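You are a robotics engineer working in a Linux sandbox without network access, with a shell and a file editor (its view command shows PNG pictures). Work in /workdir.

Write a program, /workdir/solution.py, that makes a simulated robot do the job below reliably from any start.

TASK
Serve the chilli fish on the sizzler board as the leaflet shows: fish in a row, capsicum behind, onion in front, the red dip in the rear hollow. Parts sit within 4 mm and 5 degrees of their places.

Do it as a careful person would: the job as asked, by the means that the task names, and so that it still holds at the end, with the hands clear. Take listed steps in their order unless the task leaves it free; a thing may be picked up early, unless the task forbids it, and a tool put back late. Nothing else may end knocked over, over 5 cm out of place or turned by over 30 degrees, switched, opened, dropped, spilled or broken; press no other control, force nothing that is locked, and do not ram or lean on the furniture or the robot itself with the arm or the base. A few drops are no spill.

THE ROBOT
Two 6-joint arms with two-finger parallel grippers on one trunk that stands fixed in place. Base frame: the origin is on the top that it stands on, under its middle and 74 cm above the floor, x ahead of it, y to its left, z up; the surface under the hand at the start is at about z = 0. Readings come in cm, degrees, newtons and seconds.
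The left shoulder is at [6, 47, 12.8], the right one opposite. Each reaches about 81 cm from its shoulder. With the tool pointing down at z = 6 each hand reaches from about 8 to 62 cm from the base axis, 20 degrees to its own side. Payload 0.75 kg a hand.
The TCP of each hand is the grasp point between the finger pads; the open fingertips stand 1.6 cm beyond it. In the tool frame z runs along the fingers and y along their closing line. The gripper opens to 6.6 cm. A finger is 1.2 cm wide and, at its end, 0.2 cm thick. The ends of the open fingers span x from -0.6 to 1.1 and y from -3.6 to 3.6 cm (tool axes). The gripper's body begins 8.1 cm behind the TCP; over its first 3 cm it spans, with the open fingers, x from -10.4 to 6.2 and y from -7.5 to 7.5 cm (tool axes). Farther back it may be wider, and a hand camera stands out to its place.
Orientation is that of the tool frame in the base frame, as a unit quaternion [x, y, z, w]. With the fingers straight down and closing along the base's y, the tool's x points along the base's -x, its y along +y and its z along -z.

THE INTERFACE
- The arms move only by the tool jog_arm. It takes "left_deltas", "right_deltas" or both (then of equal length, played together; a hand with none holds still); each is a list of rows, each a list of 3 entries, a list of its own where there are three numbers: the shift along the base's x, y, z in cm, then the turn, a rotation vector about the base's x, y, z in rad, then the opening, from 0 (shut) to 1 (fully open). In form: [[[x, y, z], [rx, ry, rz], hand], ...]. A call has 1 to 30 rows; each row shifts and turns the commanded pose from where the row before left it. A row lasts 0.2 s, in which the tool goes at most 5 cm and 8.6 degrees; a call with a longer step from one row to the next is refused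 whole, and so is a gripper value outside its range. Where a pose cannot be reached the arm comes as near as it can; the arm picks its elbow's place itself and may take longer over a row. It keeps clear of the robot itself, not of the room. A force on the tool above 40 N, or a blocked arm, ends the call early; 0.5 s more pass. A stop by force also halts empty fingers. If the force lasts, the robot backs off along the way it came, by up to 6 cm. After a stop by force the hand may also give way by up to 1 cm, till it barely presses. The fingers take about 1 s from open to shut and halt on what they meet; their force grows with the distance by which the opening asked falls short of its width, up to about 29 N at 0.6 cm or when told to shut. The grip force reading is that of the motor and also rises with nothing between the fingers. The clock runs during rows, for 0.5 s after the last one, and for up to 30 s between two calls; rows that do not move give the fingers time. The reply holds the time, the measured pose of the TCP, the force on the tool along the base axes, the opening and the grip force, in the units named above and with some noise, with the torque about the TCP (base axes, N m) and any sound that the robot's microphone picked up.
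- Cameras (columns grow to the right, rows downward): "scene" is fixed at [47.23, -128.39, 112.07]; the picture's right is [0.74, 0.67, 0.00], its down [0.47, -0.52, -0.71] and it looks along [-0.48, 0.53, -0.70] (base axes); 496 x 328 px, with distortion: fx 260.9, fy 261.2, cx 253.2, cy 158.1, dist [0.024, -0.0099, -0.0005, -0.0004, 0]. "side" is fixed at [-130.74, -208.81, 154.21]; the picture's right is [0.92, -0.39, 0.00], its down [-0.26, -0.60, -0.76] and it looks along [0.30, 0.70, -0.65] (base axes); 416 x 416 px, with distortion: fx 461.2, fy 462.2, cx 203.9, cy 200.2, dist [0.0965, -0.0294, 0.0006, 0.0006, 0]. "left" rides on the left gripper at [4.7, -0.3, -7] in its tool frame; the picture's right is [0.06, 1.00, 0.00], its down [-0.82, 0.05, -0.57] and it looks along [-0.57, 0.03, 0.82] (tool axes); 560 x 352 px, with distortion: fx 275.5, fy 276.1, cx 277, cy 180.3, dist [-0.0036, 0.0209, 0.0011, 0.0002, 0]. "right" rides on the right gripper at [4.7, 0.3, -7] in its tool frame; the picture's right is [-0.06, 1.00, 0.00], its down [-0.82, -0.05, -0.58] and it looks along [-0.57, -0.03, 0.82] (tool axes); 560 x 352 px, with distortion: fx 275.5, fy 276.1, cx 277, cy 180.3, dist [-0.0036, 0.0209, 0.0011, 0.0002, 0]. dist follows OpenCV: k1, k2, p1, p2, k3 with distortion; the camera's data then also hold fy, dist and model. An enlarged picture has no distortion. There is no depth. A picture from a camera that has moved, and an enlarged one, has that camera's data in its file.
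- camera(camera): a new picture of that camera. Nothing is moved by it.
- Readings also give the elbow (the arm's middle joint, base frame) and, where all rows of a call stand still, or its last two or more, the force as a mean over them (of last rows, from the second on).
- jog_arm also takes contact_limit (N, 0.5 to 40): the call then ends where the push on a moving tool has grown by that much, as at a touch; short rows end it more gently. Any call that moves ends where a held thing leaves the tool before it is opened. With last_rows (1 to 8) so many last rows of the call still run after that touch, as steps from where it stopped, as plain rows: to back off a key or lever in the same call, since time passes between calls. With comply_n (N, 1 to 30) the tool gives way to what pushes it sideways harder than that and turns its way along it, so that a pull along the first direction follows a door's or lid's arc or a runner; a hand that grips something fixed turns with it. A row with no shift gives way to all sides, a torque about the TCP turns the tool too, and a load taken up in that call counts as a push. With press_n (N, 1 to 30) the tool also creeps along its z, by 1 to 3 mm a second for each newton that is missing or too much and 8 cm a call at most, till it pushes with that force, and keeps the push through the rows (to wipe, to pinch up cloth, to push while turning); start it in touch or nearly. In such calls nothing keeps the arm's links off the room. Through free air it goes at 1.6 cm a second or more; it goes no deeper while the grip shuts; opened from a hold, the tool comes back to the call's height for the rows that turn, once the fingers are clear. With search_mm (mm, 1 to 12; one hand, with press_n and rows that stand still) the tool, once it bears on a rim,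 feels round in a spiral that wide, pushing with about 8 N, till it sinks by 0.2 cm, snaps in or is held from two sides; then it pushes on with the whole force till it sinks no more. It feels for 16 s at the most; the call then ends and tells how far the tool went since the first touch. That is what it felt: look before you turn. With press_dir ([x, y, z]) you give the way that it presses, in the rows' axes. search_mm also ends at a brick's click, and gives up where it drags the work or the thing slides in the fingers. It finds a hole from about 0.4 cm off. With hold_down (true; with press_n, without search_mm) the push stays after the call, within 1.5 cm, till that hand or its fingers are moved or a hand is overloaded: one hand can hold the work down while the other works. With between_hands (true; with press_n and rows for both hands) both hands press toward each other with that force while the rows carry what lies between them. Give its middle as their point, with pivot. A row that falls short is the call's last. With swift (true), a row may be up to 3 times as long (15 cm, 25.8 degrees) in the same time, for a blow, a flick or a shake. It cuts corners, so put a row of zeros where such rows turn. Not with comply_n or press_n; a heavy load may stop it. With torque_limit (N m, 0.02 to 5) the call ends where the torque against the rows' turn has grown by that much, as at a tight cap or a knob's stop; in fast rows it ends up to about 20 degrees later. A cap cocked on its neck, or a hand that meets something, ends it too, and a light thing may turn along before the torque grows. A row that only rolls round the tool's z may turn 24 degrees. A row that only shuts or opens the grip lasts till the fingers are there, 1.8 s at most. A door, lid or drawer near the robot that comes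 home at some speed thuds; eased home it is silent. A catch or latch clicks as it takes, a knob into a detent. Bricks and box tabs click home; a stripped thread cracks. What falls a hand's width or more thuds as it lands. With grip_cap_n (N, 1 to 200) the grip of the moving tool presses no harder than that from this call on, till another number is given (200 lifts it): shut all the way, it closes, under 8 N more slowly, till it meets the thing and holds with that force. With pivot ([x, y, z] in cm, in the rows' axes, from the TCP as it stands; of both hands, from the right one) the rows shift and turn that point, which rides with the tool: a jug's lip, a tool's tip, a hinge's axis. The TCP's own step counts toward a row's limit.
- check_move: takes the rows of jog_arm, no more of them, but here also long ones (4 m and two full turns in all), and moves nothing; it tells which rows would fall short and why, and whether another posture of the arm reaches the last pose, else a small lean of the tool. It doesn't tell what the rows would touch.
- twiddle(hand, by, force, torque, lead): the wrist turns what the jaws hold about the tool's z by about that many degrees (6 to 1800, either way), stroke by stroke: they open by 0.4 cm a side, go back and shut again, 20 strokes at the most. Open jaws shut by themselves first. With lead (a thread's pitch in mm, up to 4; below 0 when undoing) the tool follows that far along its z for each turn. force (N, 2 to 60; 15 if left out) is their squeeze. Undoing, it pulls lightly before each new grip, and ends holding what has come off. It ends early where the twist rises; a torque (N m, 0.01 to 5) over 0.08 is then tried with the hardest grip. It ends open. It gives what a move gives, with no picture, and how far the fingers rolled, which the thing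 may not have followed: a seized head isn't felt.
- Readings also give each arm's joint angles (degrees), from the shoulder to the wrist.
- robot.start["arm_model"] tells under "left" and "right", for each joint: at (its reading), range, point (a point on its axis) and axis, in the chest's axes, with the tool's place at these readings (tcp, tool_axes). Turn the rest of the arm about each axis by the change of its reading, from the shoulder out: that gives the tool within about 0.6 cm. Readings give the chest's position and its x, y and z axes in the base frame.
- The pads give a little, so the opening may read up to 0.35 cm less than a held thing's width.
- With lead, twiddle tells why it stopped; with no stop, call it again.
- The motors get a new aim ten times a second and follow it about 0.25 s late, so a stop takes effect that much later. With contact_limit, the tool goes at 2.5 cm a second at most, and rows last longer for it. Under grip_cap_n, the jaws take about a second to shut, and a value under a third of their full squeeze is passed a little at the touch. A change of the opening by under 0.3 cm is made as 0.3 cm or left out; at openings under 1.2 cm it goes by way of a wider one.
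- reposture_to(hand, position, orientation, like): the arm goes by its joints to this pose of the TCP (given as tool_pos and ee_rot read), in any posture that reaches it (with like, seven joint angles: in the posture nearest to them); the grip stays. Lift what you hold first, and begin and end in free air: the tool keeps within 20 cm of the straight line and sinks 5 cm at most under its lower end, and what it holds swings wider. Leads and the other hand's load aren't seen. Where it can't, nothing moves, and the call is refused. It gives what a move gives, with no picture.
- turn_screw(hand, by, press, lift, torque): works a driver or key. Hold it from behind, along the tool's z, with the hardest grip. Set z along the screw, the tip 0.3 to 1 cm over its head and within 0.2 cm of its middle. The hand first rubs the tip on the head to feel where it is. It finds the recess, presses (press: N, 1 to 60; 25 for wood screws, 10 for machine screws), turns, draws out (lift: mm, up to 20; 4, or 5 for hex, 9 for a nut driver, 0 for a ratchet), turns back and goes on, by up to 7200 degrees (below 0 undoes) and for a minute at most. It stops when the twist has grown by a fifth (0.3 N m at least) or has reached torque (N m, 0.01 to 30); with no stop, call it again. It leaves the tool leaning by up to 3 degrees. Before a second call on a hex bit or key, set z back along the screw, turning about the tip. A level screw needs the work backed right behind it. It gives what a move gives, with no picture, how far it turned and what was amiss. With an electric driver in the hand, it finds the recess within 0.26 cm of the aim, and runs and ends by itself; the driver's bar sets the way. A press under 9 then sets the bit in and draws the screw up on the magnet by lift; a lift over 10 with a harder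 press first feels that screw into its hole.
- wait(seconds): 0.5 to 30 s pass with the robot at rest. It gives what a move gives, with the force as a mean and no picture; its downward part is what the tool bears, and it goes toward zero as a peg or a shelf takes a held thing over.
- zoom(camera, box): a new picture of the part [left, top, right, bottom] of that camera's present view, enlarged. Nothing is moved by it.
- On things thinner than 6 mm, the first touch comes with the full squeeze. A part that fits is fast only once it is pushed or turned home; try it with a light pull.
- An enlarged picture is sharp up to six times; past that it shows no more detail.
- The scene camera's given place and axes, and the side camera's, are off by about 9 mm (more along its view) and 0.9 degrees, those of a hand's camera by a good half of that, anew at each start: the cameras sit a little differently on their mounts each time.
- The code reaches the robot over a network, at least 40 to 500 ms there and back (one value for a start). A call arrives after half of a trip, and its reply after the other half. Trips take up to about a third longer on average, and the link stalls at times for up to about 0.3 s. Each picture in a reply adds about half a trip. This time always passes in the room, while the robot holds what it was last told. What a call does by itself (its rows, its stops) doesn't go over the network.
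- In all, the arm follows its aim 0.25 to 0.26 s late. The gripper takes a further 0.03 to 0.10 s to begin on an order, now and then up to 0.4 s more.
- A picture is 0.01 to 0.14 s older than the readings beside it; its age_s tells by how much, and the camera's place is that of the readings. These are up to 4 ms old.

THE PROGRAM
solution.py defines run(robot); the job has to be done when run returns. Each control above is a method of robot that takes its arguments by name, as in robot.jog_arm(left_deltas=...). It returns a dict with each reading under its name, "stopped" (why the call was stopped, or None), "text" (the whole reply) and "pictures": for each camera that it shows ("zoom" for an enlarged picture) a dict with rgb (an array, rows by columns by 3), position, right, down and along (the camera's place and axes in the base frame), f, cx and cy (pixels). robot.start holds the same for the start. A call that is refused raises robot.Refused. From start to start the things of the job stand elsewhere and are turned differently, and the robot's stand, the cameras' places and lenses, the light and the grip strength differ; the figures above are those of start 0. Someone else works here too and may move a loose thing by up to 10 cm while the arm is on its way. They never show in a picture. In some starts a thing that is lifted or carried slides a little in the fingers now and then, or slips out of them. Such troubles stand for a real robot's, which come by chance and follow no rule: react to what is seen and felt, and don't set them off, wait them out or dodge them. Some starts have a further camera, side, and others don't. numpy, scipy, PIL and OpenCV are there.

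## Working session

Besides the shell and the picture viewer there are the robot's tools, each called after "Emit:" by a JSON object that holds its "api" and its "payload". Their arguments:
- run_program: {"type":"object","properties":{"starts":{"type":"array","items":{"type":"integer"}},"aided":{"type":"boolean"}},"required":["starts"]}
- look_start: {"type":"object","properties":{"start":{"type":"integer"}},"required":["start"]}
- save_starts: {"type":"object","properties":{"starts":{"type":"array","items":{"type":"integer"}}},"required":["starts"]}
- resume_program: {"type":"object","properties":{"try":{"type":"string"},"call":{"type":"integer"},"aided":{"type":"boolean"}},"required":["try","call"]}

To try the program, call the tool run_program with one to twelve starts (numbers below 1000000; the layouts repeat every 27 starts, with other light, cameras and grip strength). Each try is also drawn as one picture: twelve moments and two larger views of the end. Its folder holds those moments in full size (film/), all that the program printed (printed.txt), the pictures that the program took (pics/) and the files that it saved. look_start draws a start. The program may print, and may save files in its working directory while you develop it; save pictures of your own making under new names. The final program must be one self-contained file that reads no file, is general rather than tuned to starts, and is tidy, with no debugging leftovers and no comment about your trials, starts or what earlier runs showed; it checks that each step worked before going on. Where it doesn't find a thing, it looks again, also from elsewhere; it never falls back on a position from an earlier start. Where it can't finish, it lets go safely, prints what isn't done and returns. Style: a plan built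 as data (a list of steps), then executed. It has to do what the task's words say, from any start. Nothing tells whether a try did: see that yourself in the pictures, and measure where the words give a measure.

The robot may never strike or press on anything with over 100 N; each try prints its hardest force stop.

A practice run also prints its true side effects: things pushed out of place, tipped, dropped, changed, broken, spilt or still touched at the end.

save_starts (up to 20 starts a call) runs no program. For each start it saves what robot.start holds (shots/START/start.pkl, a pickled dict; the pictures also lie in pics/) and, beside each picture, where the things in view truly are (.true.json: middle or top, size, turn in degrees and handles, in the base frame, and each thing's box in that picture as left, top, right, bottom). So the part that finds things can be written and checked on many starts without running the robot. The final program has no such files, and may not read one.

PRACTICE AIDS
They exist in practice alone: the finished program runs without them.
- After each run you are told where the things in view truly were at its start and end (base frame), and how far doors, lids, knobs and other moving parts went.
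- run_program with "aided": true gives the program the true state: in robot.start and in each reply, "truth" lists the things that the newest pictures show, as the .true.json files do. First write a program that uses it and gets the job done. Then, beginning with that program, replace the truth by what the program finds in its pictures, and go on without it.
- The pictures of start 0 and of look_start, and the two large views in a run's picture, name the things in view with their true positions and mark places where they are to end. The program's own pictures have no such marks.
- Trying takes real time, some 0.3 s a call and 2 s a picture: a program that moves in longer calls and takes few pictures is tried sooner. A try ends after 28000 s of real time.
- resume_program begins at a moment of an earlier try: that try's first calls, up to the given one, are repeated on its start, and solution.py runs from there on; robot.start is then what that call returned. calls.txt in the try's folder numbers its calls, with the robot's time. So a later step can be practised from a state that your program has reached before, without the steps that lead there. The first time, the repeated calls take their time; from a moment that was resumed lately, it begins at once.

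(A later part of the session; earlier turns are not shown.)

```bash
cd /workdir && cat src/60_scene.py src/20_arm.py && cat dev/mk2.sh dev/gs.py
```

```text
# ------------------------------------------------------------------ the table and what is on it

class Thing:
    def __init__(self, kind, frame):
        self.kind, self.frame = kind, frame

    def upright(self):
        return not isinstance(self.kind, Tumbled)

    def cloud(self):
        return place(self.frame, self.kind.cloud)

    def levels(self):
        return [place(self.frame, level) for level in self.kind.levels]

    def outside(self, spot):
        """How far a spot lies outside of the thing, seen from above; below 0 within it."""
        hull = cv2.convexHull(np.float32(self.cloud()[:, :2]))
        return -cv2.pointPolygonTest(hull, (float(spot[0]), float(spot[1])), True)


class Relief:
    """A map of heights, from the levels of some bodies."""
    cell, corner, size = 0.1, np.array([0.0, -80.0]), (800, 1600)

    def __init__(self, bodies):
        self.maps = {0: np.zeros(self.size, np.float32)}
        for levels in bodies:
            layer = np.zeros(self.size, np.float32)
            for level in levels:
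                corners = np.int32((level[:, :2] - self.corner) / self.cell * 16)[:, ::-1]
                cv2.fillConvexPoly(layer, np.ascontiguousarray(corners), float(level[:, 2].max()), shift=4)
            np.maximum(self.maps[0], layer, out=self.maps[0])

    def top(self, points, keep=0):
        """The greatest height within keep cm of points; the least if keep is below 0."""
        if keep not in self.maps:
            spread = cv2.dilate if keep > 0 else cv2.erode
            self.maps[keep] = spread(self.maps[0], disc(2 * round(abs(keep) / self.cell) + 1))
        cells = np.clip(np.rint((points[..., :2] - self.corner) / self.cell), 0, np.array(self.size) - 1).astype(int)
        return self.maps[keep][cells[..., 0], cells[..., 1]]


def cloth_levels(views):
    """The outline of the napkin, as something to keep the fingers off."""
    overhead = Overhead(views, "is cloth", 0.5)
    labels, count = ndimage.label(ndimage.binary_opening(closed(np.float32(overhead.value)) > 0.5, iterations=5))
    sizes = np.bincount(labels.ravel())[1:]
    if count == 0 or sizes.max() * overhead.cell ** 2 < 80:
        return []
    return [at_height(cv2.convexHull(np.float32(overhead.grid[labels == sizes.argmax() + 1][:, :2]))[:, 0], 0.9)]


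class Scene:
    """The things on the table as last seen, all standing level at the height of what is under them.

    With tumbled, a patch of the right colour counts as a thing even if the upright outline does not fit it.
    """

    def __init__(self, views, before=None, tumbled=False):
        self.things, self.fixtures = [], before.fixtures if before else []
        for kind in KINDS.values():
            self.find(kind, views, before.all(kind.name) if before else [])
            if self.all("board") and not self.fixtures:
                shoulders = [at_height(circle(13) + view.arm.shoulder[:2], 1.1) for view in (views[0], views[-1])]
                self.fixtures = [shoulders, self.leaflet_levels(), cloth_levels(views)]
        for kind in KINDS.values():
            if tumbled and kind.lies and kind.name in self.missing():
                self.add(kind, [(score, patch) for patch, score in self.patches(kind, views, 0.12)])

    def all(self, name):
        return [thing for thing in self.things if thing.kind.name == name]

    def one(self, name):
        if not self.all(name):
            raise Trouble("the %s is not to be seen" % name)
        return self.all(name)[0]

    def missing(self):
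        return [name for name, kind in KINDS.items() if len(self.all(name)) < kind.count]

    def leaflet_levels(self):
        """The leaflet leans back behind the board: steps that keep the hands out of that space."""
        x, y = self.one("board").frame[:2, 3]
        return [at_height(rounded_box(40, 44, 1) + [x + 36 + 0.72 * z, y], z + 1) for z in range(26)]

    def relief(self, without=None):
        return Relief(self.fixtures + [thing.levels() for thing in self.things if thing is not without])

    def bearers(self, kind):
        """The things that one of a kind may stand on."""
        return [thing for thing in self.things if thing.kind.bears and thing.kind is not kind and kind.grips]

    def bearer_of(self, thing):
        """What a thing stands on, or else the bearer nearest to it."""
        spot = place(thing.frame, thing.kind.middle)
        return min(self.bearers(thing.kind), key=lambda bearer: (max(bearer.outside(spot), 0), -bearer.frame[2, 3]))

    def standing(self, kind, frame):
        """A pose set level on what lies under it."""
        spread = block((-0.25, 0, 0.25), (-0.25, 0, 0.25), [0]) * [kind.blot.length, kind.blot.width, 0]
        foot = place(frame, kind.middle + spread)
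        result = levelled(frame, kind.middle)
        result[2, 3] = np.median(Relief([thing.levels() for thing in self.bearers(kind)]).top(foot))
        return result

    def in_front(self, thing):
        """The clouds of the things that may hide some of a thing."""
        return [other.cloud() for other in self.things
                if other is not thing and other.kind.grips and not (other.kind.bears and thing.kind.grips)]

    def patches(self, kind, views, least, besides=None):
        """The free patches that have a kind's colour and size, each with its score of at least so much."""
        blot, found = kind.blot, []
        floor = Relief([thing.levels() for thing in self.bearers(kind)]).top(Overhead.grid)
        overhead = Overhead(views, blot.colour, ndimage.median_filter(floor, 7) + blot.z)
        if kind.grips:
            green = kind.name in ("dish", "lime", "capsicum")
            overhead.value[Relief(self.fixtures).top(overhead.grid, 0.8) > (0 if green else 1)] = 0
            sweeps = [[0] if kind.turns > 2 else range(0, 180, 5 if blot.length > 6 else 20)]
        else:
            sweeps = [range(-135, -45, 3), range(-45, 45, 3)]
        for yaws in sweeps:
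            found += [(frame, score) for frame, score in overhead.find(blot.length, blot.width, yaws, kind.count + 8)
                      if score > least and not self.taken(kind, frame, besides)][:kind.count + 1]
        return found

    def find(self, kind, views, earlier):
        """Adds the things of a kind that the views show: where they last were, or else where their colour is."""
        fits = [self.refine(kind, thing.frame, views) for thing in earlier]
        candidates = [(found.share ** 2, found.frame) for found in fits if found.share > 0.5]
        note("keep", kind.name, np.array([found.share for found in fits]))  #DBG
        if sum(found.share > 0.7 for found in fits) < kind.count:
            for patch, score in self.patches(kind, views, 0.3):
                found = self.settle(kind, patch, views)
                note("find", kind.name, "%.2f" % score, patch[:2, 3], "%.2f" % found.share)  #DBG
                if found.share > 0.45:
                    candidates.append((score * found.share, found.frame))
        self.add(kind, candidates)

    def add(self, kind, candidates):
        """Adds the things of a kind that are still missing, at the free poses with the best scores."""
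        for _, frame in sorted(candidates, key=lambda candidate: -candidate[0]):
            if kind.name in self.missing() and not self.taken(kind, frame @ flat(kind.blot.x)):
                self.things.append(Thing(kind, self.standing(kind, frame)))

    def taken(self, kind, patch, besides=None):
        """Whether a patch of colour belongs to a fixture or to a thing already found."""
        spot = patch[:3, 3]
        if self.fixtures and Relief(self.fixtures).top(spot) > 1:
            return True
        rivals = [thing for thing in self.things if thing is not besides and not kind.may_lie_on(thing.kind)]
        return any(thing.outside(spot) < 0.3 for thing in rivals)

    def refine(self, kind, frame, views):
        """Fits a kind's outline near a pose, in the views that show that place best."""
        chosen = nearest(views, place(frame, kind.middle), 3 if kind.grips else 10)
        sigma, others, fits = (1, 1, 0.1, 0.005, 0.005, 0.3), self.in_front(Thing(kind, frame)), []
        for shape in filter(None, (kind.afar, kind.shape)):
            rough = fit(shape, chosen, self.standing(kind, frame), sigma, 1.0, others, kind.middle)
            fits.append(fit(shape, chosen, self.standing(kind, rough.frame), sigma, 0.5, others, kind.middle))
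        return best(fits, 0.8)

    def settle(self, kind, patch, views):
        """Fits a kind's outline, either way round, to a patch of its colour."""
        fits = [self.refine(kind, patch @ flat(yaw=side) @ flat(-kind.blot.x), views)
                for side in ((0, 180) if kind.turns == 1 else (0,))]
        if kind.name == "spoon":
            return max(fits, key=lambda found: edge_strength(
                BOWL_SHAPE, nearest(views, place(found.frame, BOWL_SHAPE.points.mean(0))), found.frame))
        return max(fits, key=lambda found: found.share)

    def examine(self, thing, views):
        """Finds, from some close views, how a thing lies that may have tumbled."""
        kind, fits = thing.kind, []
        patches = [patch for patch, _ in self.patches(kind, views, 0.12, thing) if apart(patch, thing.frame) < 4]
        if not patches:
            raise Trouble("the %s is not where it was" % kind.name)
        others = [other.cloud() for other in self.things if other.kind.turns > 2 and other is not thing]
        for lie in kind.lies:
            frame = self.standing(kind, patches[0]) @ pose(kind.middle) @ lie @ pose(-kind.middle)
            for reach in (1.0, 0.5):
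                found = fit(kind.body, views, frame, (0.8, 0.8, 0.6, 0.3, 0.3, 0.3), reach, others, kind.middle)
                frame = found.frame
            fits.append(found)
        found = max(fits, key=lambda found: found.share + 0.03 * (tilt_of(found.frame) < 12))
        note("   examine", kind.name, "best %.2f tilt %d" % (found.share, tilt_of(found.frame)), "upright %.2f" % max([0] + [f.share for f in fits if tilt_of(f.frame) < 12]), found.frame[:3, 3], truly(views[-1], thing, found.frame))  #DBG
        if found.share < 0.5:
            raise Trouble("it cannot be made out how the %s lies" % kind.name)
        axis = found.frame[:3, 0] if kind.turns == 1 else np.cross(UP, found.frame[:3, 2])
        level = flat(*place(found.frame, kind.middle), np.degrees(np.arctan2(axis[1], axis[0])))
        thing.frame = self.standing(kind, level)
        lie = inverse(thing.frame) @ found.frame
        if tilt_of(lie) > 12 or lie[2, 3] > 0.7:
            thing.kind = Tumbled(kind, lie)

    def align(self, view, bearer, spot):
        """Corrects the arm's drift so that, round a spot, a bearer shows where it is known to stand. Gives the doubt."""
        pivot = place(inverse(bearer.frame), spot)
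        sigma, others = (0.3, 0.3, 0.15, 0.01, 0.01, 0.01), self.in_front(bearer)
        reaches = (0.8, 0.3, 1.5) if bearer.kind.name == "board" else (0.8, 0.3)
        found = best((fit(bearer.kind.shape, [view], bearer.frame, sigma, reach, others, pivot) for reach in reaches), 0.7)
        note("   align", bearer.kind.name, "%.2f %d %.2f" % found[1:], offset(bearer.frame @ pose(pivot), found.frame @ pose(pivot)) * [1, 1, 1, 57, 57, 57])  #DBG
        if bearer.kind.name == "tray":
            if found.count < 40 or np.linalg.norm(place(found.frame, pivot) - spot) > 0.6:
                return np.inf
        elif found.share < 0.4 and found.count > 30:
            raise Trouble("the %s is not where it was" % bearer.kind.name)
        if found.share < 0.55:
            return np.inf
        view.arm.drift = bearer.frame @ inverse(found.frame) @ view.arm.drift
        view.update()
        return found.doubt

    def sight(self, thing, view, enough=-1, reach=0.7):
        """Fits a standing thing in a view where it was last seen; if not enough of it fits, a little to any side."""
        kind, others = thing.kind, self.in_front(thing)
        sigma = (0.6, 0.6, 0.12, 0.01, 0.01, 0.2 if kind.turns == 1 else 0.001)
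        shifts = at_height(np.r_[[[0, 0]], circle(0.9, 6)[:6]], 0)
        return best((fit(kind.shape, [view], moved(thing.frame, shift), sigma, reach, others, kind.middle)
                     for shift in shifts), enough)


def nearest(views, spot, count=3):
    """The views that show a spot from nearest and most steeply."""
    def merit(view):
        ring = spot + at_height(circle(2.5, 8), 0)
        return view.sees(ring).mean() ** 2 * unit(view.eye - spot)[2] ** 3 / np.linalg.norm(view.eye - spot)
    return sorted(views, key=merit)[-count:]


# ------------------------------------------------------------------ the arms

JOINTS = [0, 1, 3, 4, 5, 6]
FULL_GAP = 6.6
FULL_SPAN = 59.3
FULL_TURN = 75.3
FULL_PITCH = 119.0
STILL = [[0, 0, 0], [0, 0, 0]]


class Trouble(Exception):
    """A step did not work; the message says why."""


def camera_pose(picture):
    axes = np.transpose([picture["right"], picture["down"], picture["along"]])
    return pose(picture["position"], Rotation.from_matrix(axes).as_matrix())


class Arm:
    """One arm. Its pose follows from the readings, the calibrated joint bias and the drift seen on the spot."""

    def __init__(self, robot, side):
        self.robot, self.side = robot, side
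        self.sign = 1 if side == "left" else -1
        model = robot.start["arm_model"][side]
        chest = np.array(robot.start["chest position"], float)
        self.rest = np.radians(model["at"])[JOINTS]
        self.range = np.radians(model["range"])[JOINTS]
        self.points = np.array(model["point"])[JOINTS] + chest
        self.axes = unit(np.array(model["axis"], float)[JOINTS])
        self.tool = pose(model["tcp"] + chest, Rotation.from_matrix(np.transpose(model["tool_axes"])).as_matrix())
        self.shoulder = self.points[1]
        self.upper, self.fore, self.hand = np.linalg.norm(
            np.diff([*self.points[[1, 2, 4]], self.tool[:3, 3]], axis=0), axis=1)
        self.bias = np.zeros(6)
        self.drift = np.eye(4)
        self.slack = np.zeros(6)
        self.grip = 1.0
        self.read(robot.start)
        self.given_mount = inverse(self.pose) @ camera_pose(robot.start["pictures"][side])
        self.mount = self.given_mount

    def forward(self, q):
        """The tool's pose, and a point and the axis of each joint."""
        frame, points, axes = np.eye(4), [], []
        for point, axis, angle in zip(self.points, self.axes, q - self.rest):
            points.append(frame[:3, :3] @ point + frame[:3, 3])
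            axes.append(frame[:3, :3] @ axis)
            rotation = turn(axis * angle)
            frame = frame @ pose(point - rotation @ point, rotation)
        return frame @ self.tool, np.array(points), np.array(axes)

    def solve(self, goal, q):
        """Joint angles for a pose, and whether they reach it within the joints' limits."""
        q = np.array(q, float)
        for _ in range(40):
            frame, points, axes = self.forward(q)
            error = offset(frame, goal) * [1, 1, 1, 20, 20, 20]
            if np.abs(error).max() < 1e-3:
                break
            jacobian = np.vstack([np.cross(axes, frame[:3, 3] - points).T, 20 * axes.T])
            step = np.linalg.solve(jacobian.T @ jacobian + 0.05 * np.eye(6), jacobian.T @ error)
            q += step * min(1, 0.3 / np.abs(step).max())
        return q, np.minimum(q - self.range[:, 0], self.range[:, 1] - q).min() > 0.01 and np.abs(error).max() < 0.03

    def behind(self, tools, distance):
        """The point that lies so far up the hand, seen from the shoulder."""
        return tools[..., :3, 3] - distance * tools[..., :3, 2] - self.shoulder

    def wrist(self, tools):
        """For poses: how far the wrist is from the shoulder, and by how many degrees it is bent and rolled."""
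        wrist = self.behind(tools, self.hand)
        span = np.linalg.norm(wrist, axis=-1, keepdims=True)
        bend = np.arccos(np.clip((span ** 2 + self.fore ** 2 - self.upper ** 2) / (2 * span * self.fore), -1, 1))
        slope = np.arcsin(wrist[..., 2:] / span) - bend
        forearm = np.concatenate([unit(wrist[..., :2]) * np.cos(slope), np.sin(slope)], -1)
        x, y, z = np.moveaxis((forearm[..., None] * tools[..., :3, :3]).sum(-2), -1, 0)
        return span[..., 0], np.degrees(np.arccos(np.clip(z, -1, 1))), np.degrees(np.arctan2(-y, -x))

    def overturn(self, tools):
        """By how many degrees poses would turn the shoulder too far inward."""
        return -self.sign * self.bearing(tools, self.hand) - np.degrees(self.bias[0]) - FULL_TURN

    def strain(self, tools):
        """How near poses are to the edge of the reach: 0 well inside, 1 at the edge, infinite beyond."""
        span, pitch, roll = self.wrist(tools)
        near = 15.9 + 2.7 * np.minimum(1, 2 * np.abs(np.sin(np.radians(roll))))
        body = np.linalg.norm(self.behind(tools, 9)[..., :2], axis=-1)
        worst = 1 + np.max([(span - FULL_SPAN) / 5, (pitch - FULL_PITCH) / 14, (20 - pitch) / 15,
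                            (np.abs(roll) - 160) / 20, (near - body) / 3, self.overturn(tools) / 8], axis=0)
        return np.where(worst > 1, np.inf, np.maximum(worst, 0) ** 2)

    def drawn_in(self, tool):
        """A pose moved toward the shoulder, away from it or round it till the arm reaches it. A load shortens it."""
        back = self.sign * np.radians(max(self.overturn(tool), 0)) * np.cross(UP, self.behind(tool, self.hand))
        steps = np.arange(-400, 201) / 20
        tools = moved([tool] * len(steps), back + steps[:, None] * unit(self.behind(tool, 9) * [1, 1, 0]))
        span, pitch, _ = self.wrist(tools)
        body = np.linalg.norm(self.behind(tools, 9)[:, :2], axis=1)
        excess = [10 * (span + (self.grip == 0) - FULL_SPAN), 10 * (18.6 - body), 1.5 * (pitch - FULL_PITCH - 2)]
        return tools[(np.maximum(excess, 0).sum(0) + np.abs(steps)).argmin()]

    def bearing(self, tools, distance=0):
        x, y, _ = np.moveaxis(self.behind(tools, distance), -1, 0)
        return np.degrees(np.arctan2(y, x))

    def way(self, goal, step):
        """Poses along the straight way to a pose, turning the way round that the wrist can."""
        ends = self.pose, goal
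        rough = [self.bearing(tool, self.hand) + self.wrist(tool)[2] for tool in ends]
        yaws = [yaw + wrap(yaw_of(tool @ pose(rotation=DOWN)) - yaw) for tool, yaw in zip(ends, rough)]
        leans = [rotvec_of(inverse(tool_pose(UP, yaw)) @ tool) for tool, yaw in zip(ends, yaws)]
        rolls = [yaw - self.bearing(tool) for tool, yaw in zip(ends, yaws)]
        spots = [tool[:3, 3] for tool in ends]
        angle = abs(yaws[1] - yaws[0]) + np.degrees(np.linalg.norm(leans[1] - leans[0]))
        count = int(np.ceil(max(np.linalg.norm(spots[1] - spots[0]) / step, angle / min(6.0, 3 * step), 1)))
        tools = []
        for share in np.arange(count + 1) / count:
            spot, roll, lean = (a + share * (b - a) for a, b in (spots, rolls, leans))
            tools.append(tool_pose(spot, roll + self.bearing(pose(spot))) @ pose(rotation=turn(lean)))
        return tools

    def read(self, reply):
        side = self.side
        read = pose(reply[side + "_tool_pos"], Rotation.from_quat(reply[side + "_ee_rot"]).as_matrix())
        self.reading = self.solve(read, np.radians(reply[side + "_joint angles"])[JOINTS])[0]
        self.gap = reply[side + "_finger_gap"]
        self.force = np.array(reply[side + "_contact_force"])
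        self.reply = reply

    @property
    def pose(self):
        return self.drift @ self.forward(self.reading + self.bias)[0]

    def send(self, rows, **options):
        reply = self.robot.jog_arm(**{self.side + "_deltas": rows}, **options)
        self.read(reply)
        return reply["stopped"]

    def dead_band(self, q):
        """By how much the command leads each joint in the middle of its dead band, and half that band's width."""
        reach = np.hypot(*(self.forward(q)[1][4] - self.shoulder)[:2])
        return (np.radians([0, -0.1 - 0.025 * reach, -0.45, 0, 0, 0]),
                np.radians([0.09, 0.18 + 0.02 * reach, 0.31, 0.03, 0.06, 0.07]))

    def follow(self, tools, rest=1):
        """Passes through poses, leading each joint by its friction, then stands still for some rows."""
        before, slack, run, rows = self.reading, self.slack, np.zeros(6), []
        sag, band = self.dead_band(before)
        aim = self.forward(before + sag + slack * band)[0]
        for tool in tools:
            q, reached = self.solve(inverse(self.drift) @ tool, before + self.bias)
            if not reached:
                raise Trouble("a pose is out of the %s arm's reach" % self.side)
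            q -= self.bias
            push = np.clip((q - before) / np.radians(0.08), -1, 1)
            slack = slack + np.abs(push) * (np.sign(push) - slack)
            run = np.where(run * push > -1e-9, run, 0) + q - before
            sag, band = self.dead_band(q)
            step = offset(aim, self.forward(q + sag + slack * band)[0])
            pieces = int(max(np.linalg.norm(step[:3]) / 4.8, np.linalg.norm(step[3:]) / 0.145)) + 1
            rows += [[list(step[:3] / pieces), list(step[3:] / pieces), self.grip]] * pieces
            aim, before = shifted(aim, step), q
        rows += [STILL + [self.grip]] * rest
        for first in range(0, len(rows), 30):
            stopped = self.send(rows[first:first + 30])
            if stopped:
                self.slack = np.ones(6) * [0, 1, 1, 0, 0, 0]
                raise Trouble("the %s arm was stopped (%s)" % (self.side, stopped))
        excess = self.reading - before
        run = np.degrees(run + excess)
        self.slack = np.where((run * slack > 0.15) | (np.abs(run) > 1), np.sign(run), np.clip(slack - excess / band, -1, 1))

    def eased(self, goal):
        """A goal without a last small lift, which the shoulder's friction would spoil."""
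        rise = goal[2, 3] - self.pose[2, 3]
        return moved(goal, -rise * UP) if 0 < rise < 0.3 else goal

    def miss(self, goal):
        return np.abs(offset(self.pose, self.eased(goal)) * [1, 1, 1, 6, 6, 6]).max()

    def go(self, goal, step=3.0, within=1.0, tries=3, press=np.inf):
        """Moves straight to a pose, by step cm a row, and tries again till it is within so many cm or presses down."""
        for _ in range(tries):
            self.follow(self.way(self.eased(goal), step)[1:], 1 if within > 0.3 else 4)
            if self.miss(goal) < within or self.force[2] > press:
                break
        if self.miss(goal) > within + 1.2:
            raise Trouble("the %s hand does not get where it should" % self.side)

    def glide(self, goal, step):
        """Moves straight toward a pose, as far as the arm reaches."""
        self.follow([self.drawn_in(tool) for tool in self.way(goal, step)[1:]])

    def set_gap(self, gap, **options):
        self.grip = float(np.clip(gap / FULL_GAP, 0, 1))
        self.send([STILL + [self.grip]] * 3, **options)

    def open(self):
        if self.grip < 1:
            self.set_gap(FULL_GAP)

    def look(self):
        return View(self.robot.camera(camera=self.side)["pictures"][self.side], self)


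#!/bin/bash
cd /workdir; cat src/[1-8]*.py dev/log.py dev/dbg.py $1 > solution.py; python3 -m py_compile solution.py
import sys,glob,re,collections,numpy as np
D=collections.defaultdict(list)
for run in sorted(sum([glob.glob('/workdir/runs/%s_start*'%p) for p in sys.argv[1:]],[])):
    leg=None
    for l in open(run+'/notes.txt'):
        l=re.sub(r'\s+',' ',l).replace('[ ','[').replace(' ]',']')
        if l.startswith('CHECK'):
            m=re.match(r'CHECK (\D+) (\d+) (\S+) (\S+)',l);kind=m[1]
            if leg and leg[1] and int(m[2]): D[leg[0]].append((float(m[3]),abs(float(m[4]))*(kind[-3:] not in('dip','ime'))))
            leg=None
        if l.startswith('TROUBLE') and leg: D[leg[0]].append((9,9));leg=None
        if l.startswith('LEG'):
            m=re.match(r'LEG (\w+) \[([^\]]*)\] (\S+) tip (\S+) lean (\S+) cost \S+ \[([^\]]*)\] -> \[([^\]]*)\]',l)
            a=np.array(m[6].split(),float);b=np.array(m[7].split(),float)
            leg=((kind.replace('onion','chunk').replace('capsicum','chunk'),m[2],m[3],'far' if np.hypot(*(a-b[:2]))>1.5 else 'near',)+((int(round(int(m[5]),-1)),) if 'lean' in sys.argv else ()),abs(b[2]-2)>.01)
for k in sorted(D):
    v=np.array(D[k]);ok=v[v[:,0]<9]
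    if len(ok): print(k,'n',len(v),'troubles',len(v)-len(ok),'median %.2f %.1f'%tuple(np.median(ok,0)),'p90 %.2f %.1f'%tuple(np.percentile(ok,90,0)),'accepted %.2f'%np.mean((v[:,0]<.22)&(v[:,1]<2.8)))
    else: print(k,'n',len(v),'all trouble')
```

```bash
cd /workdir && cat src/10_geom.py src/45_sight.py; cat dev/dbg.py dev/log.py dev/x10.py; ls runs | tail -30
```

```text
import collections
import contextlib
import copy
import itertools

import cv2
import numpy as np
from scipy import ndimage
from scipy.spatial.transform import Rotation


# ------------------------------------------------------------------ geometry
# Poses are 4 x 4 matrices in cm; yaws are in degrees.

UP = np.array([0.0, 0.0, 1.0])
DOWN = np.diag([-1.0, 1.0, -1.0])


def turn(rotvec):
    return cv2.Rodrigues(np.asarray(rotvec, float))[0]


def rotvec_of(matrix):
    return Rotation.from_matrix(matrix[:3, :3]).as_rotvec()


def pose(position=(0, 0, 0), rotation=np.eye(3)):
    result = np.eye(4)
    result[:3, :3], result[:3, 3] = rotation, position
    return result


def flat(x=0.0, y=0.0, z=0.0, yaw=0.0):
    """The pose of something that stands level."""
    return pose((x, y, z), turn(UP * np.radians(yaw)))


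def inverse(frame):
    return pose(-frame[:3, :3].T @ frame[:3, 3], frame[:3, :3].T)


def place(frame, points):
    return np.asarray(points, float) @ frame[:3, :3].T + frame[:3, 3]


def moved(frames, shift):
    result = np.array(frames)
    result[..., :3, 3] += shift
    return result


def offset(frame, goal):
    """Shift and rotation vector from one pose to another, along the base axes."""
    return np.r_[goal[:3, 3] - frame[:3, 3], cv2.Rodrigues(goal[:3, :3] @ frame[:3, :3].T)[0].ravel()]


def apart(first, second):
    """The level distance between two poses."""
    return np.linalg.norm(first[:2, 3] - second[:2, 3])


def shifted(frame, step):
    """A pose moved by a shift and a rotation vector about its origin, both along the base axes."""
    return pose(frame[:3, 3] + step[:3], turn(step[3:]) @ frame[:3, :3])


def yaw_of(frame):
    return np.degrees(np.arctan2(frame[1, 0] - frame[0, 1], frame[0, 0] + frame[1, 1]))


def tilt_of(frame):
    return np.degrees(np.arccos(np.clip(frame[2, 2], -1, 1)))


def levelled(frame, pivot):
    """A pose set level by turning it about one of its points."""
    return flat(*place(frame, pivot), yaw_of(frame)) @ pose(-np.asarray(pivot, float))


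def wrap(angle, period=360.0):
    return (angle + period / 2) % period - period / 2


def twist(first, second):
    """By how many degrees two poses are turned against each other."""
    return abs(wrap(yaw_of(first) - yaw_of(second)))


def unit(vectors):
    return vectors / (np.linalg.norm(vectors, axis=-1, keepdims=True) + 1e-12)


def at_height(points, z):
    return np.c_[points, np.zeros(len(points)) + z]


def tool_pose(position, yaw=0.0, lean=0.0):
    """Fingers down, the camera looking toward yaw; lean tips the fingers that way."""
    return pose(position, turn(UP * np.radians(yaw)) @ turn([0, -np.radians(lean), 0]) @ DOWN)


# ------------------------------------------------------------------ finding and measuring

Match = collections.namedtuple("Match", "points normals pixels expected")
Fit = collections.namedtuple("Fit", "frame share count doubt")


def match_outline(shape, view, frame, reach, blocked=None):
    """Pairs the outline of a shape at a pose with the edges that a view shows near it."""
    points, normals = shape.outline(view, frame)
    field = view.colour(shape.colour_at(frame))
    visible, found, pixels = find_edges(view, field, place(frame, points), normals, reach, blocked)
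    return Match(points[found], normals[found], pixels[found], visible.sum())


def cover(view, clouds):
    """The pixels behind the fingers and behind other things, which are given as convex clouds of points."""
    mask = np.zeros(view.hidden.shape, np.uint8)
    for cloud in clouds:
        if view.local(cloud)[:, 2].mean() > 2:
            cv2.fillConvexPoly(mask, cv2.convexHull(np.int32(np.clip(view.project(cloud), -20000, 20000))), 1)
    return np.maximum(view.hidden, cv2.dilate(mask, np.ones((5, 5), np.uint8)))


def fit(shape, views, guess, sigma, reach=0.5, others=(), pivot=(0, 0, 0)):
    """The pose at which a shape's outline lies on the edges in some views, within reach cm of a guess.

    sigma tells how far the guess may be off at the shape's pivot: three shifts and three turns (rad).
    The result also tells what share of the outline in view fits, how many of its points are in view,
    and by how many cm a pixel's error could move the pivot sideways.
    """
    frame, about, fringe = guess, pose(pivot), shape.fringe
    scales = [view.focal / np.linalg.norm(view.eye - place(guess, pivot)) for view in views]
    covers = [cover(view, others) for view in views]
    for width in (reach, reach, reach / 2, min(reach / 3, 0.2), 0.12):
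        reaches = [max(3, round(width * scale)) for scale in scales]
        matches = [match_outline(shape, view, frame, *rest) for view, *rest in zip(views, reaches, covers)]
        for _ in range(2):
            blocks, errors = [], []
            for view, match in zip(views, matches):
                points = place(frame, match.points)
                slope = view.slope(points, match.normals)
                blocks.append(np.c_[slope, np.cross(points - place(frame, pivot), slope), np.ones(len(points))])
                errors.append(((view.project(points) - match.pixels) * match.normals).sum(1) + fringe)
            errors = np.concatenate(errors)
            prior = np.r_[offset(guess @ about, frame @ about), fringe - shape.fringe]
            step = robust_step(np.vstack(blocks), errors, max(reaches) / 3, prior, [*sigma, 0.4])
            frame, fringe = shifted(frame @ about, step[:6]) @ inverse(about), fringe + step[6]
    fitting = np.exp(-0.5 * (errors / max(1.3, 0.06 * max(scales))) ** 2)
    jacobian = np.vstack(blocks) * fitting[:, None]
    spread = np.linalg.inv(jacobian.T @ jacobian + np.diag(np.r_[sigma, 0.4] ** -2))[:2, :2]
    count = sum(match.expected for match in matches)
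    return Fit(frame, fitting.sum() / max(count, 20), count, np.linalg.norm(spread, 2) ** 0.5)


def best(fits, enough):
    """Goes through fits till the share is enough. A later one is preferred only if it is clearly better."""
    found = None
    for other in fits:
        if found is None or other.share > found.share + 0.07:
            found = other
        if found.share > enough:
            break
    return found


class Trace(Shape):
    """The outline of a thing just as one view showed it. It holds for later views from the same side."""

    def __init__(self, shape, view, frame, others):
        match = match_outline(shape, view, frame, 4, cover(view, others))
        rays = at_height((match.pixels - view.centre) / view.focal, 1)
        self.points = place(inverse(frame) @ view.frame, rays * view.local(place(frame, match.points))[:, 2:])
        self.normals, self.colour = match.normals, shape.colour_at(frame)

    def outline(self, view, frame):
        return self.points, self.normals


def edge_strength(shape, views, frame):
    """How clearly an outline shows as an edge, whether the inside is the darker or the lighter."""
    strengths = [0.0]
    for view in views:
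        points, normals = shape.outline(view, frame)
        points = place(frame, points)
        steps = np.arange(-4, 4.1)[:, None] * view.focal / np.linalg.norm(view.eye - frame[:3, 3]) / 12
        lines = view.project(points)[:, None] + steps * normals[:, None]
        strengths += list(np.abs(np.diff(sample(view.colour(shape.colour), lines))).max(1)[view.sees(points)])
    return np.percentile(strengths, 35)


class Overhead:
    """A map of one colour seen from above, pieced together from views."""
    cell = 0.4
    grid = np.stack(np.broadcast_arrays(*np.meshgrid(np.arange(8, 62, cell), np.arange(-72, 76, cell)), 0.0), -1)

    def __init__(self, views, colour, heights):
        points = self.grid + np.asarray(heights)[..., None] * UP
        total, self.seen = np.zeros(points.shape[:2]), np.zeros(points.shape[:2])
        for view in views:
            pixels = view.project(points)
            steep = np.clip(unit(view.eye - points)[..., 2] - 0.45, 0, 1)
            weight = (sample(view.hidden, pixels, 1) < 0.5) * steep ** 4
            total += weight * sample(view.colour(colour), pixels)
            self.seen += weight
        self.value = total / (self.seen + 1e-12)

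    def find(self, length, width, yaws, count, border=1.1):
        """The level poses at which the colour best fills a box and not its border, each with its score up to 1."""
        votes = np.float32(np.where(self.seen > 1e-7, 2 * self.value - 1, 0 if length > 15 else -1))
        half = int((np.hypot(length, width) / 2 + border) / self.cell) + 2
        grid = np.stack(np.meshgrid(*[np.arange(-half, half + 1) * self.cell] * 2), -1)
        radius, scores = min(length / 2, width / 2, 2.5), []
        for yaw in yaws:
            local = np.abs(grid @ flat(yaw=yaw)[:2, :2]) - [length / 2 - radius, width / 2 - radius]
            beyond = np.linalg.norm(np.maximum(local, 0), axis=-1) + np.minimum(local.max(-1), 0) - radius
            inside, outside = (beyond < 0) & (beyond > -3), (beyond > border / 3) & (beyond < border * 4 / 3)
            kernel = np.float32(inside / inside.sum() - outside / outside.sum()) / 2
            scores.append(cv2.filter2D(votes, -1, kernel, borderType=cv2.BORDER_CONSTANT))
        best, turns, found = np.max(scores, 0), np.argmax(scores, 0), []
        for _ in range(count):
            spot = np.unravel_index(best.argmax(), best.shape)
            found.append((flat(*self.grid[spot][:2], 0, yaws[turns[spot]]), best[spot]))
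            best[np.linalg.norm(self.grid - self.grid[spot], axis=-1) < max(2.6, length / 2)] = -1
        return found


np.set_printoptions(precision=2,suppress=True,linewidth=200)
def note(*a):
    with open('notes.txt','a') as f: print(*[('%.2f'%x if isinstance(x,float) else x) for x in a],file=f)
def truly(view,thing,frame=None):
    """truth of the thing relative to the true board, against the belief relative to the believed board"""
    r=view.arm.robot;T=r.log[-1]['out'].get('truth')
    if not T: return ''
    for t in T:
        if 'board' in t['name']: r.board=t
    frame=thing.frame if frame is None else frame;kind=thing.kind
    C=[t for t in T if kind.name in t['name']]
    if not C or not r.board: return ''
    B=W[0].scene.one('board').frame;M=B@inverse(flat(*r.board['centre'][:2],0,r.board['yaw']))
    c=place(frame,[0,0,kind.cloud[:,2].max()/2]);t=min(C,key=lambda t:np.linalg.norm(place(M,t['centre'])-c))
    return 'TRUE-est %s yaw %.1f tilt %s pic %d'%(place(M,t['centre'])-c,wrap(t['yaw']+yaw_of(M)-yaw_of(frame)),t['tilt'],len(r.log)-1)
W=[]
_init=Waiter.__init__
def _i(s,*a): W.append(s);_init(s,*a)
Waiter.__init__=_i
_run=run
def run(robot):
    robot=Logged(robot);robot.board=None
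    for t in robot.start.get('truth',[]):
        if 'board' in t['name']: robot.board=t
    try: _run(robot)
    except Exception:
        import traceback;note('CRASH',traceback.format_exc());print('CRASH',traceback.format_exc()[-200:])
    finally: robot.dump()
FITS=[]
_fit=fit
def fit(shape,views,guess,sigma,reach=.5,others=(),pivot=(0,0,0)):
    r=_fit(shape,views,guess,sigma,reach,others,pivot)
    if len(views)==1:
        v=views[0];FITS.append(dict(i=len(v.arm.robot.log)-1,kind=([k for k in KINDS if shape.colour in (KINDS[k].shape.colour,"grey" if k=="spoon" else 0) and (KINDS[k].shape is shape or isinstance(shape,Trace))]+['fish'])[0],trace=(shape.points,shape.normals) if isinstance(shape,Trace) else None,guess=guess,sigma=sigma,reach=reach,others=[np.float32(cv2.convexHull(np.float32(v.project(o)))) for o in others if v.local(o)[:,2].mean()>2],pivot=pivot,found=tuple(r),frame=v.frame,tool=v.tool,mount=v.arm.mount))
    return r
_dump=Logged.dump
def _d(s): _dump(s);pickle.dump(FITS,open('fits.pkl','wb'))
Logged.dump=_d
_go=Arm.go
def _g(s,goal,*a,**k):
    try: _go(s,goal,*a,**k)
    except Trouble:
        note('GO FAILED',len(s.robot.log),offset(s.pose,goal)*[1,1,1,57,57,57],goal[:3,3],s.force,s.strain(goal),np.degrees(s.reading));raise
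Arm.go=_g
def _true(name,near=None):
    for e in reversed(W[0].arms[0].robot.log):
        C=[t for t in e['out'].get('truth') or [] if name in t['name'] and not(name=='spoon' and 0)]
        if near is not None: C=[t for t in C if np.hypot(*(np.array(t['centre'][:2])-near))<2]
        if C: return min(C,key=lambda t:0 if near is None else np.hypot(*(np.array(t['centre'][:2])-near)))
        if near is not None and e['call']=='camera' and W[0].arms[0].robot.log[-1] is e and not FINAL: return None
FINAL=[]
def verdict(step):
    b=_true(step.on)
    if not b: return ''
    G=flat(*b['centre'][:2],b['foot_top_z'][0],b['yaw'])@flat(*step.seat);t=_true(step.what,G[:2,3])
    if not t: return 'far'
    d=place(inverse(flat(*G[:3,3],b['yaw'])),[*t['centre'][:2],t['foot_top_z'][0]])
    return '(%.1f %.1f %.1f|%d|%d)'%(*d,wrap(t['yaw']-yaw_of(G))*(KINDS[step.what].turns==1),t['tilt'])
_run2=run
def run(robot):
    _run2(robot);FINAL.append(1)
    s=' '.join(st.what[:2]+verdict(st) for st in PLAN);note('FINAL',s,'t=%d'%max(a.reply['t'] for a in W[0].arms),'spent',sum(W[0].spent.values()),'cpu %d'%time.process_time())
import pickle, time
class Logged:
    def __init__(s,robot):
        s._r=robot;s.start=robot.start;s.Refused=robot.Refused;s.log=[];s.tag=None
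        s._add('start',{},robot.start)
    def _add(s,n,kw,o):
        c={k:v for k,v in o.items() if k!='pictures'}
        c['pictures']={k:{a:b for a,b in p.items() if a!='rgb'} for k,p in o.get('pictures',{}).items()}
        s.log.append(dict(call=n,kw=kw,out=c,tag=s.tag))
    def __getattr__(s,n):
        f=getattr(s._r,n)
        def g(**kw):
            o=f(**kw);s._add(n,kw,o);return o
        return g
    def dump(s):
        pickle.dump(s.log,open('log.pkl','wb'))
_gt=Waiter.go_through;ROUNDS=[]
def _spoil(w,step,off):
    thing=w.served[step];w.inspect(thing,lambda f:False);g=w.goal(step);g=g._replace(frame=g.frame@flat(*off))
    leg=first_leg(w.scene,w.arms,thing,g,[]);note('SPOIL',step.what,off,leg.cost);w.move(thing,leg)
def _g2(w):
    ROUNDS.append(1)
    if len(ROUNDS)==2:
        k=int(round(w.scene.one('board').frame[0,3]*100))
        try:
            if k%2: _spoil(w,PLAN[3],(2.6,0,0,0));_spoil(w,PLAN[4],(0,1.4,0,0))
            _spoil(w,PLAN[0],(0.3*(-1)**(k//2),0.3*(-1)**(k//4),0,1.0*(-1)**(k//8)))
        except Trouble as t: note('SPOIL FAILED',t);w.let_go();w.survey()
    _gt(w)
Waiter.go_through=_g2
019_start10
019_start2
019_start21
019_start26
019_start4
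019_start9
020_start33
020_start34
020_start35
020_start36
020_start38
020_start39
020_start43
020_start44
020_start45
020_start51
021_start30
021_start32
021_start40
021_start41
021_start42
021_start46
021_start47
021_start49
021_start50
021_start61
022_start57
022_start60
022_start67
022_start74
```

```bash
cd /workdir && python3 dev/gs.py 020 021 | grep -v "^('fish" ; echo; python3 dev/gs.py 022; grep -n "def chunk_arch" -A22 src/40_shapes.py
```

```text
('chilli dip', '0. 0. 3.3', '5.60', 'far') n 24 troubles 4 median 0.13 0.0 p90 0.17 0.0 accepted 0.83
('chunk', '0. 0. 1.4', '2.45', 'far') n 10 troubles 2 median 0.05 0.6 p90 0.23 0.9 accepted 0.70
('chunk', '0. 0. 1.4', '2.45', 'near') n 2 troubles 0 median 0.03 0.2 p90 0.03 0.4 accepted 1.00
('chunk', '0. 0. 1.6', '2.45', 'far') n 1 troubles 0 median 0.21 0.4 p90 0.21 0.4 accepted 1.00
('chunk', '0. 0. 1.6', '2.45', 'near') n 1 all trouble
('chunk', '0. 0.35 0.8', '3.65', 'far') n 20 troubles 0 median 0.17 0.3 p90 0.32 0.7 accepted 0.70
('chunk', '0. 0.35 0.8', '3.65', 'near') n 29 troubles 1 median 0.10 0.4 p90 0.18 1.1 accepted 0.86
('chunk', '0. 1. 0.8', '3.80', 'far') n 56 troubles 3 median 0.14 0.6 p90 0.33 1.7 accepted 0.71
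('chunk', '0. 1. 0.8', '3.80', 'near') n 13 troubles 1 median 0.18 0.8 p90 0.35 1.6 accepted 0.54
('dish', '0. -6.75 1.3', '0.70', 'far') n 1 troubles 0 median 0.32 0.5 p90 0.32 0.5 accepted 0.00
('dish', '0. -6.75 1.3', '0.70', 'near') n 22 troubles 8 median 0.20 0.2 p90 0.41 0.5 accepted 0.36
('dish', '0. 6.75 1.3', '0.70', 'far') n 20 troubles 2 median 0.22 0.5 p90 0.41 1.0 accepted 0.45
('dish', '0. 6.75 1.3', '0.70', 'near') n 1 troubles 0 median 0.04 0.3 p90 0.04 0.3 accepted 1.00
('lime', '0. 0. 1.9', '4.05', 'far') n 21 troubles 1 median 0.15 0.0 p90 0.21 0.0 accepted 0.86
('lime', '0. 0. 1.9', '4.05', 'near') n 2 troubles 0 median 0.19 0.0 p90 0.24 0.0 accepted 0.50
('soy dip', '0. 0. 3.3', '5.60', 'far') n 21 troubles 2 median 0.13 0.0 p90 0.18 0.0 accepted 0.90
('spoon', '2.3 0. 0.9', '1.40', 'far') n 20 troubles 0 median 0.25 0.3 p90 0.40 0.7 accepted 0.40
('spoon', '2.3 0. 0.9', '1.40', 'near') n 15 troubles 3 median 0.16 0.3 p90 0.20 1.0 accepted 0.73
('spoon', '2.3 0. 1.', '1.40', 'far') n 1 all trouble
('spoon', '3.8 0. 1.', '1.40', 'far') n 1 troubles 0 median 0.30 2.7 p90 0.30 2.7 accepted 0.00

('chilli dip', '0. 0. 3.3', '5.60', 'far') n 4 troubles 0 median 0.09 0.0 p90 0.15 0.0 accepted 1.00
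('chunk', '0. 0. 1.4', '2.45', 'far') n 1 troubles 0 median 0.18 0.1 p90 0.18 0.1 accepted 1.00
('chunk', '0. 0.35 0.8', '3.65', 'far') n 3 troubles 0 median 0.12 0.5 p90 0.38 0.5 accepted 0.67
('chunk', '0. 0.35 0.8', '3.65', 'near') n 10 troubles 0 median 0.10 0.6 p90 0.17 1.0 accepted 1.00
('chunk', '0. 1. 0.8', '3.80', 'far') n 12 troubles 0 median 0.24 0.3 p90 0.54 2.2 accepted 0.42
('chunk', '0. 1. 0.8', '3.80', 'near') n 6 troubles 0 median 0.22 1.0 p90 0.43 2.2 accepted 0.50
('dish', '0. -6.75 1.3', '0.70', 'near') n 3 troubles 0 median 0.13 0.5 p90 0.19 0.7 accepted 1.00
('dish', '0. 6.75 1.3', '0.70', 'far') n 4 troubles 0 median 0.18 0.6 p90 0.30 1.1 accepted 0.75
('fish', '-0.6 0.08 1.3', '3.30', 'far') n 7 troubles 1 median 0.21 4.0 p90 0.35 9.2 accepted 0.00
('fish', '-0.6 0.08 1.3', '3.30', 'near') n 1 troubles 0 median 0.19 0.6 p90 0.19 0.6 accepted 1.00
('fish', '-0.6 0.08 1.7', '3.30', 'far') n 1 troubles 0 median 0.14 0.0 p90 0.14 0.0 accepted 1.00
('fish', '-0.6 0.08 1.7', '3.30', 'near') n 2 troubles 0 median 0.15 0.6 p90 0.16 0.8 accepted 1.00
('fish', '0. 0.35 1.3', '4.55', 'far') n 21 troubles 1 median 0.12 0.4 p90 0.27 1.1 accepted 0.67
('fish', '0. 0.35 1.3', '4.55', 'near') n 8 troubles 0 median 0.12 0.9 p90 0.15 1.2 accepted 1.00
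('fish', '0. 0.7 1.3', '4.55', 'far') n 1 troubles 0 median 0.23 0.5 p90 0.23 0.5 accepted 0.00
('fish', '0.02 0.03 2.22', '3.01', 'far') n 1 all trouble
('fish', '0.03 0.03 1.95', '3.03', 'far') n 1 all trouble
('fish', '0.03 0.03 2.01', '3.03', 'far') n 1 all trouble
('fish', '0.03 0.04 1.93', '3.13', 'far') n 1 all trouble
('fish', '0.03 0.04 2.02', '3.12', 'far') n 1 all trouble
('lime', '0. 0. 1.9', '4.05', 'far') n 4 troubles 0 median 0.17 0.0 p90 0.21 0.0 accepted 1.00
('soy dip', '0. 0. 3.3', '5.60', 'far') n 4 troubles 0 median 0.08 0.0 p90 0.13 0.0 accepted 1.00
('spoon', '2.3 0. 0.9', '1.40', 'far') n 4 troubles 0 median 0.17 0.2 p90 0.22 0.7 accepted 0.75
159:def chunk_arch(length=1.0, top=1.705, fall=0.885):
160-    """The skin of a vegetable chunk arches over its four corners."""
161-    narrow, wide = (np.linspace(*ends, 13) for ends in (CHUNK_CORNERS[:2], CHUNK_CORNERS[2:]))
162-    arch = top - fall * np.linspace(-1, 1, 13) ** 2
163-    return np.array([at_height(row * [length, 1], arch) for row in np.linspace(narrow, wide, 8)])
164-
165-
166-def chunk_body(colour):
167-    """A whole chunk: a tube of skin and inner face, shut at both ends."""
168-    skin, inner = chunk_arch(), chunk_arch(0.87, 1.0, 0.83)
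169-    skin, inner = (np.r_[(skin + inner)[:1] / 2, face, (skin + inner)[-1:] / 2] for face in (skin, inner))
170-    return Skin(np.hstack([skin, inner[:, ::-1], skin[:, :1]]), colour, 0.0)
171-
172-
173-class Posed(Shape):
174-    """A shape at some pose in its frame."""
175-
176-    def __init__(self, shape, lie):
177-        self.shape, self.lie, self.colour, self.fringe = shape, lie, shape.colour, shape.fringe
178-
179-    def outline(self, view, frame):
180-        points, normals = self.shape.outline(view, frame @ self.lie)
181-        return place(self.lie, points), normals
```

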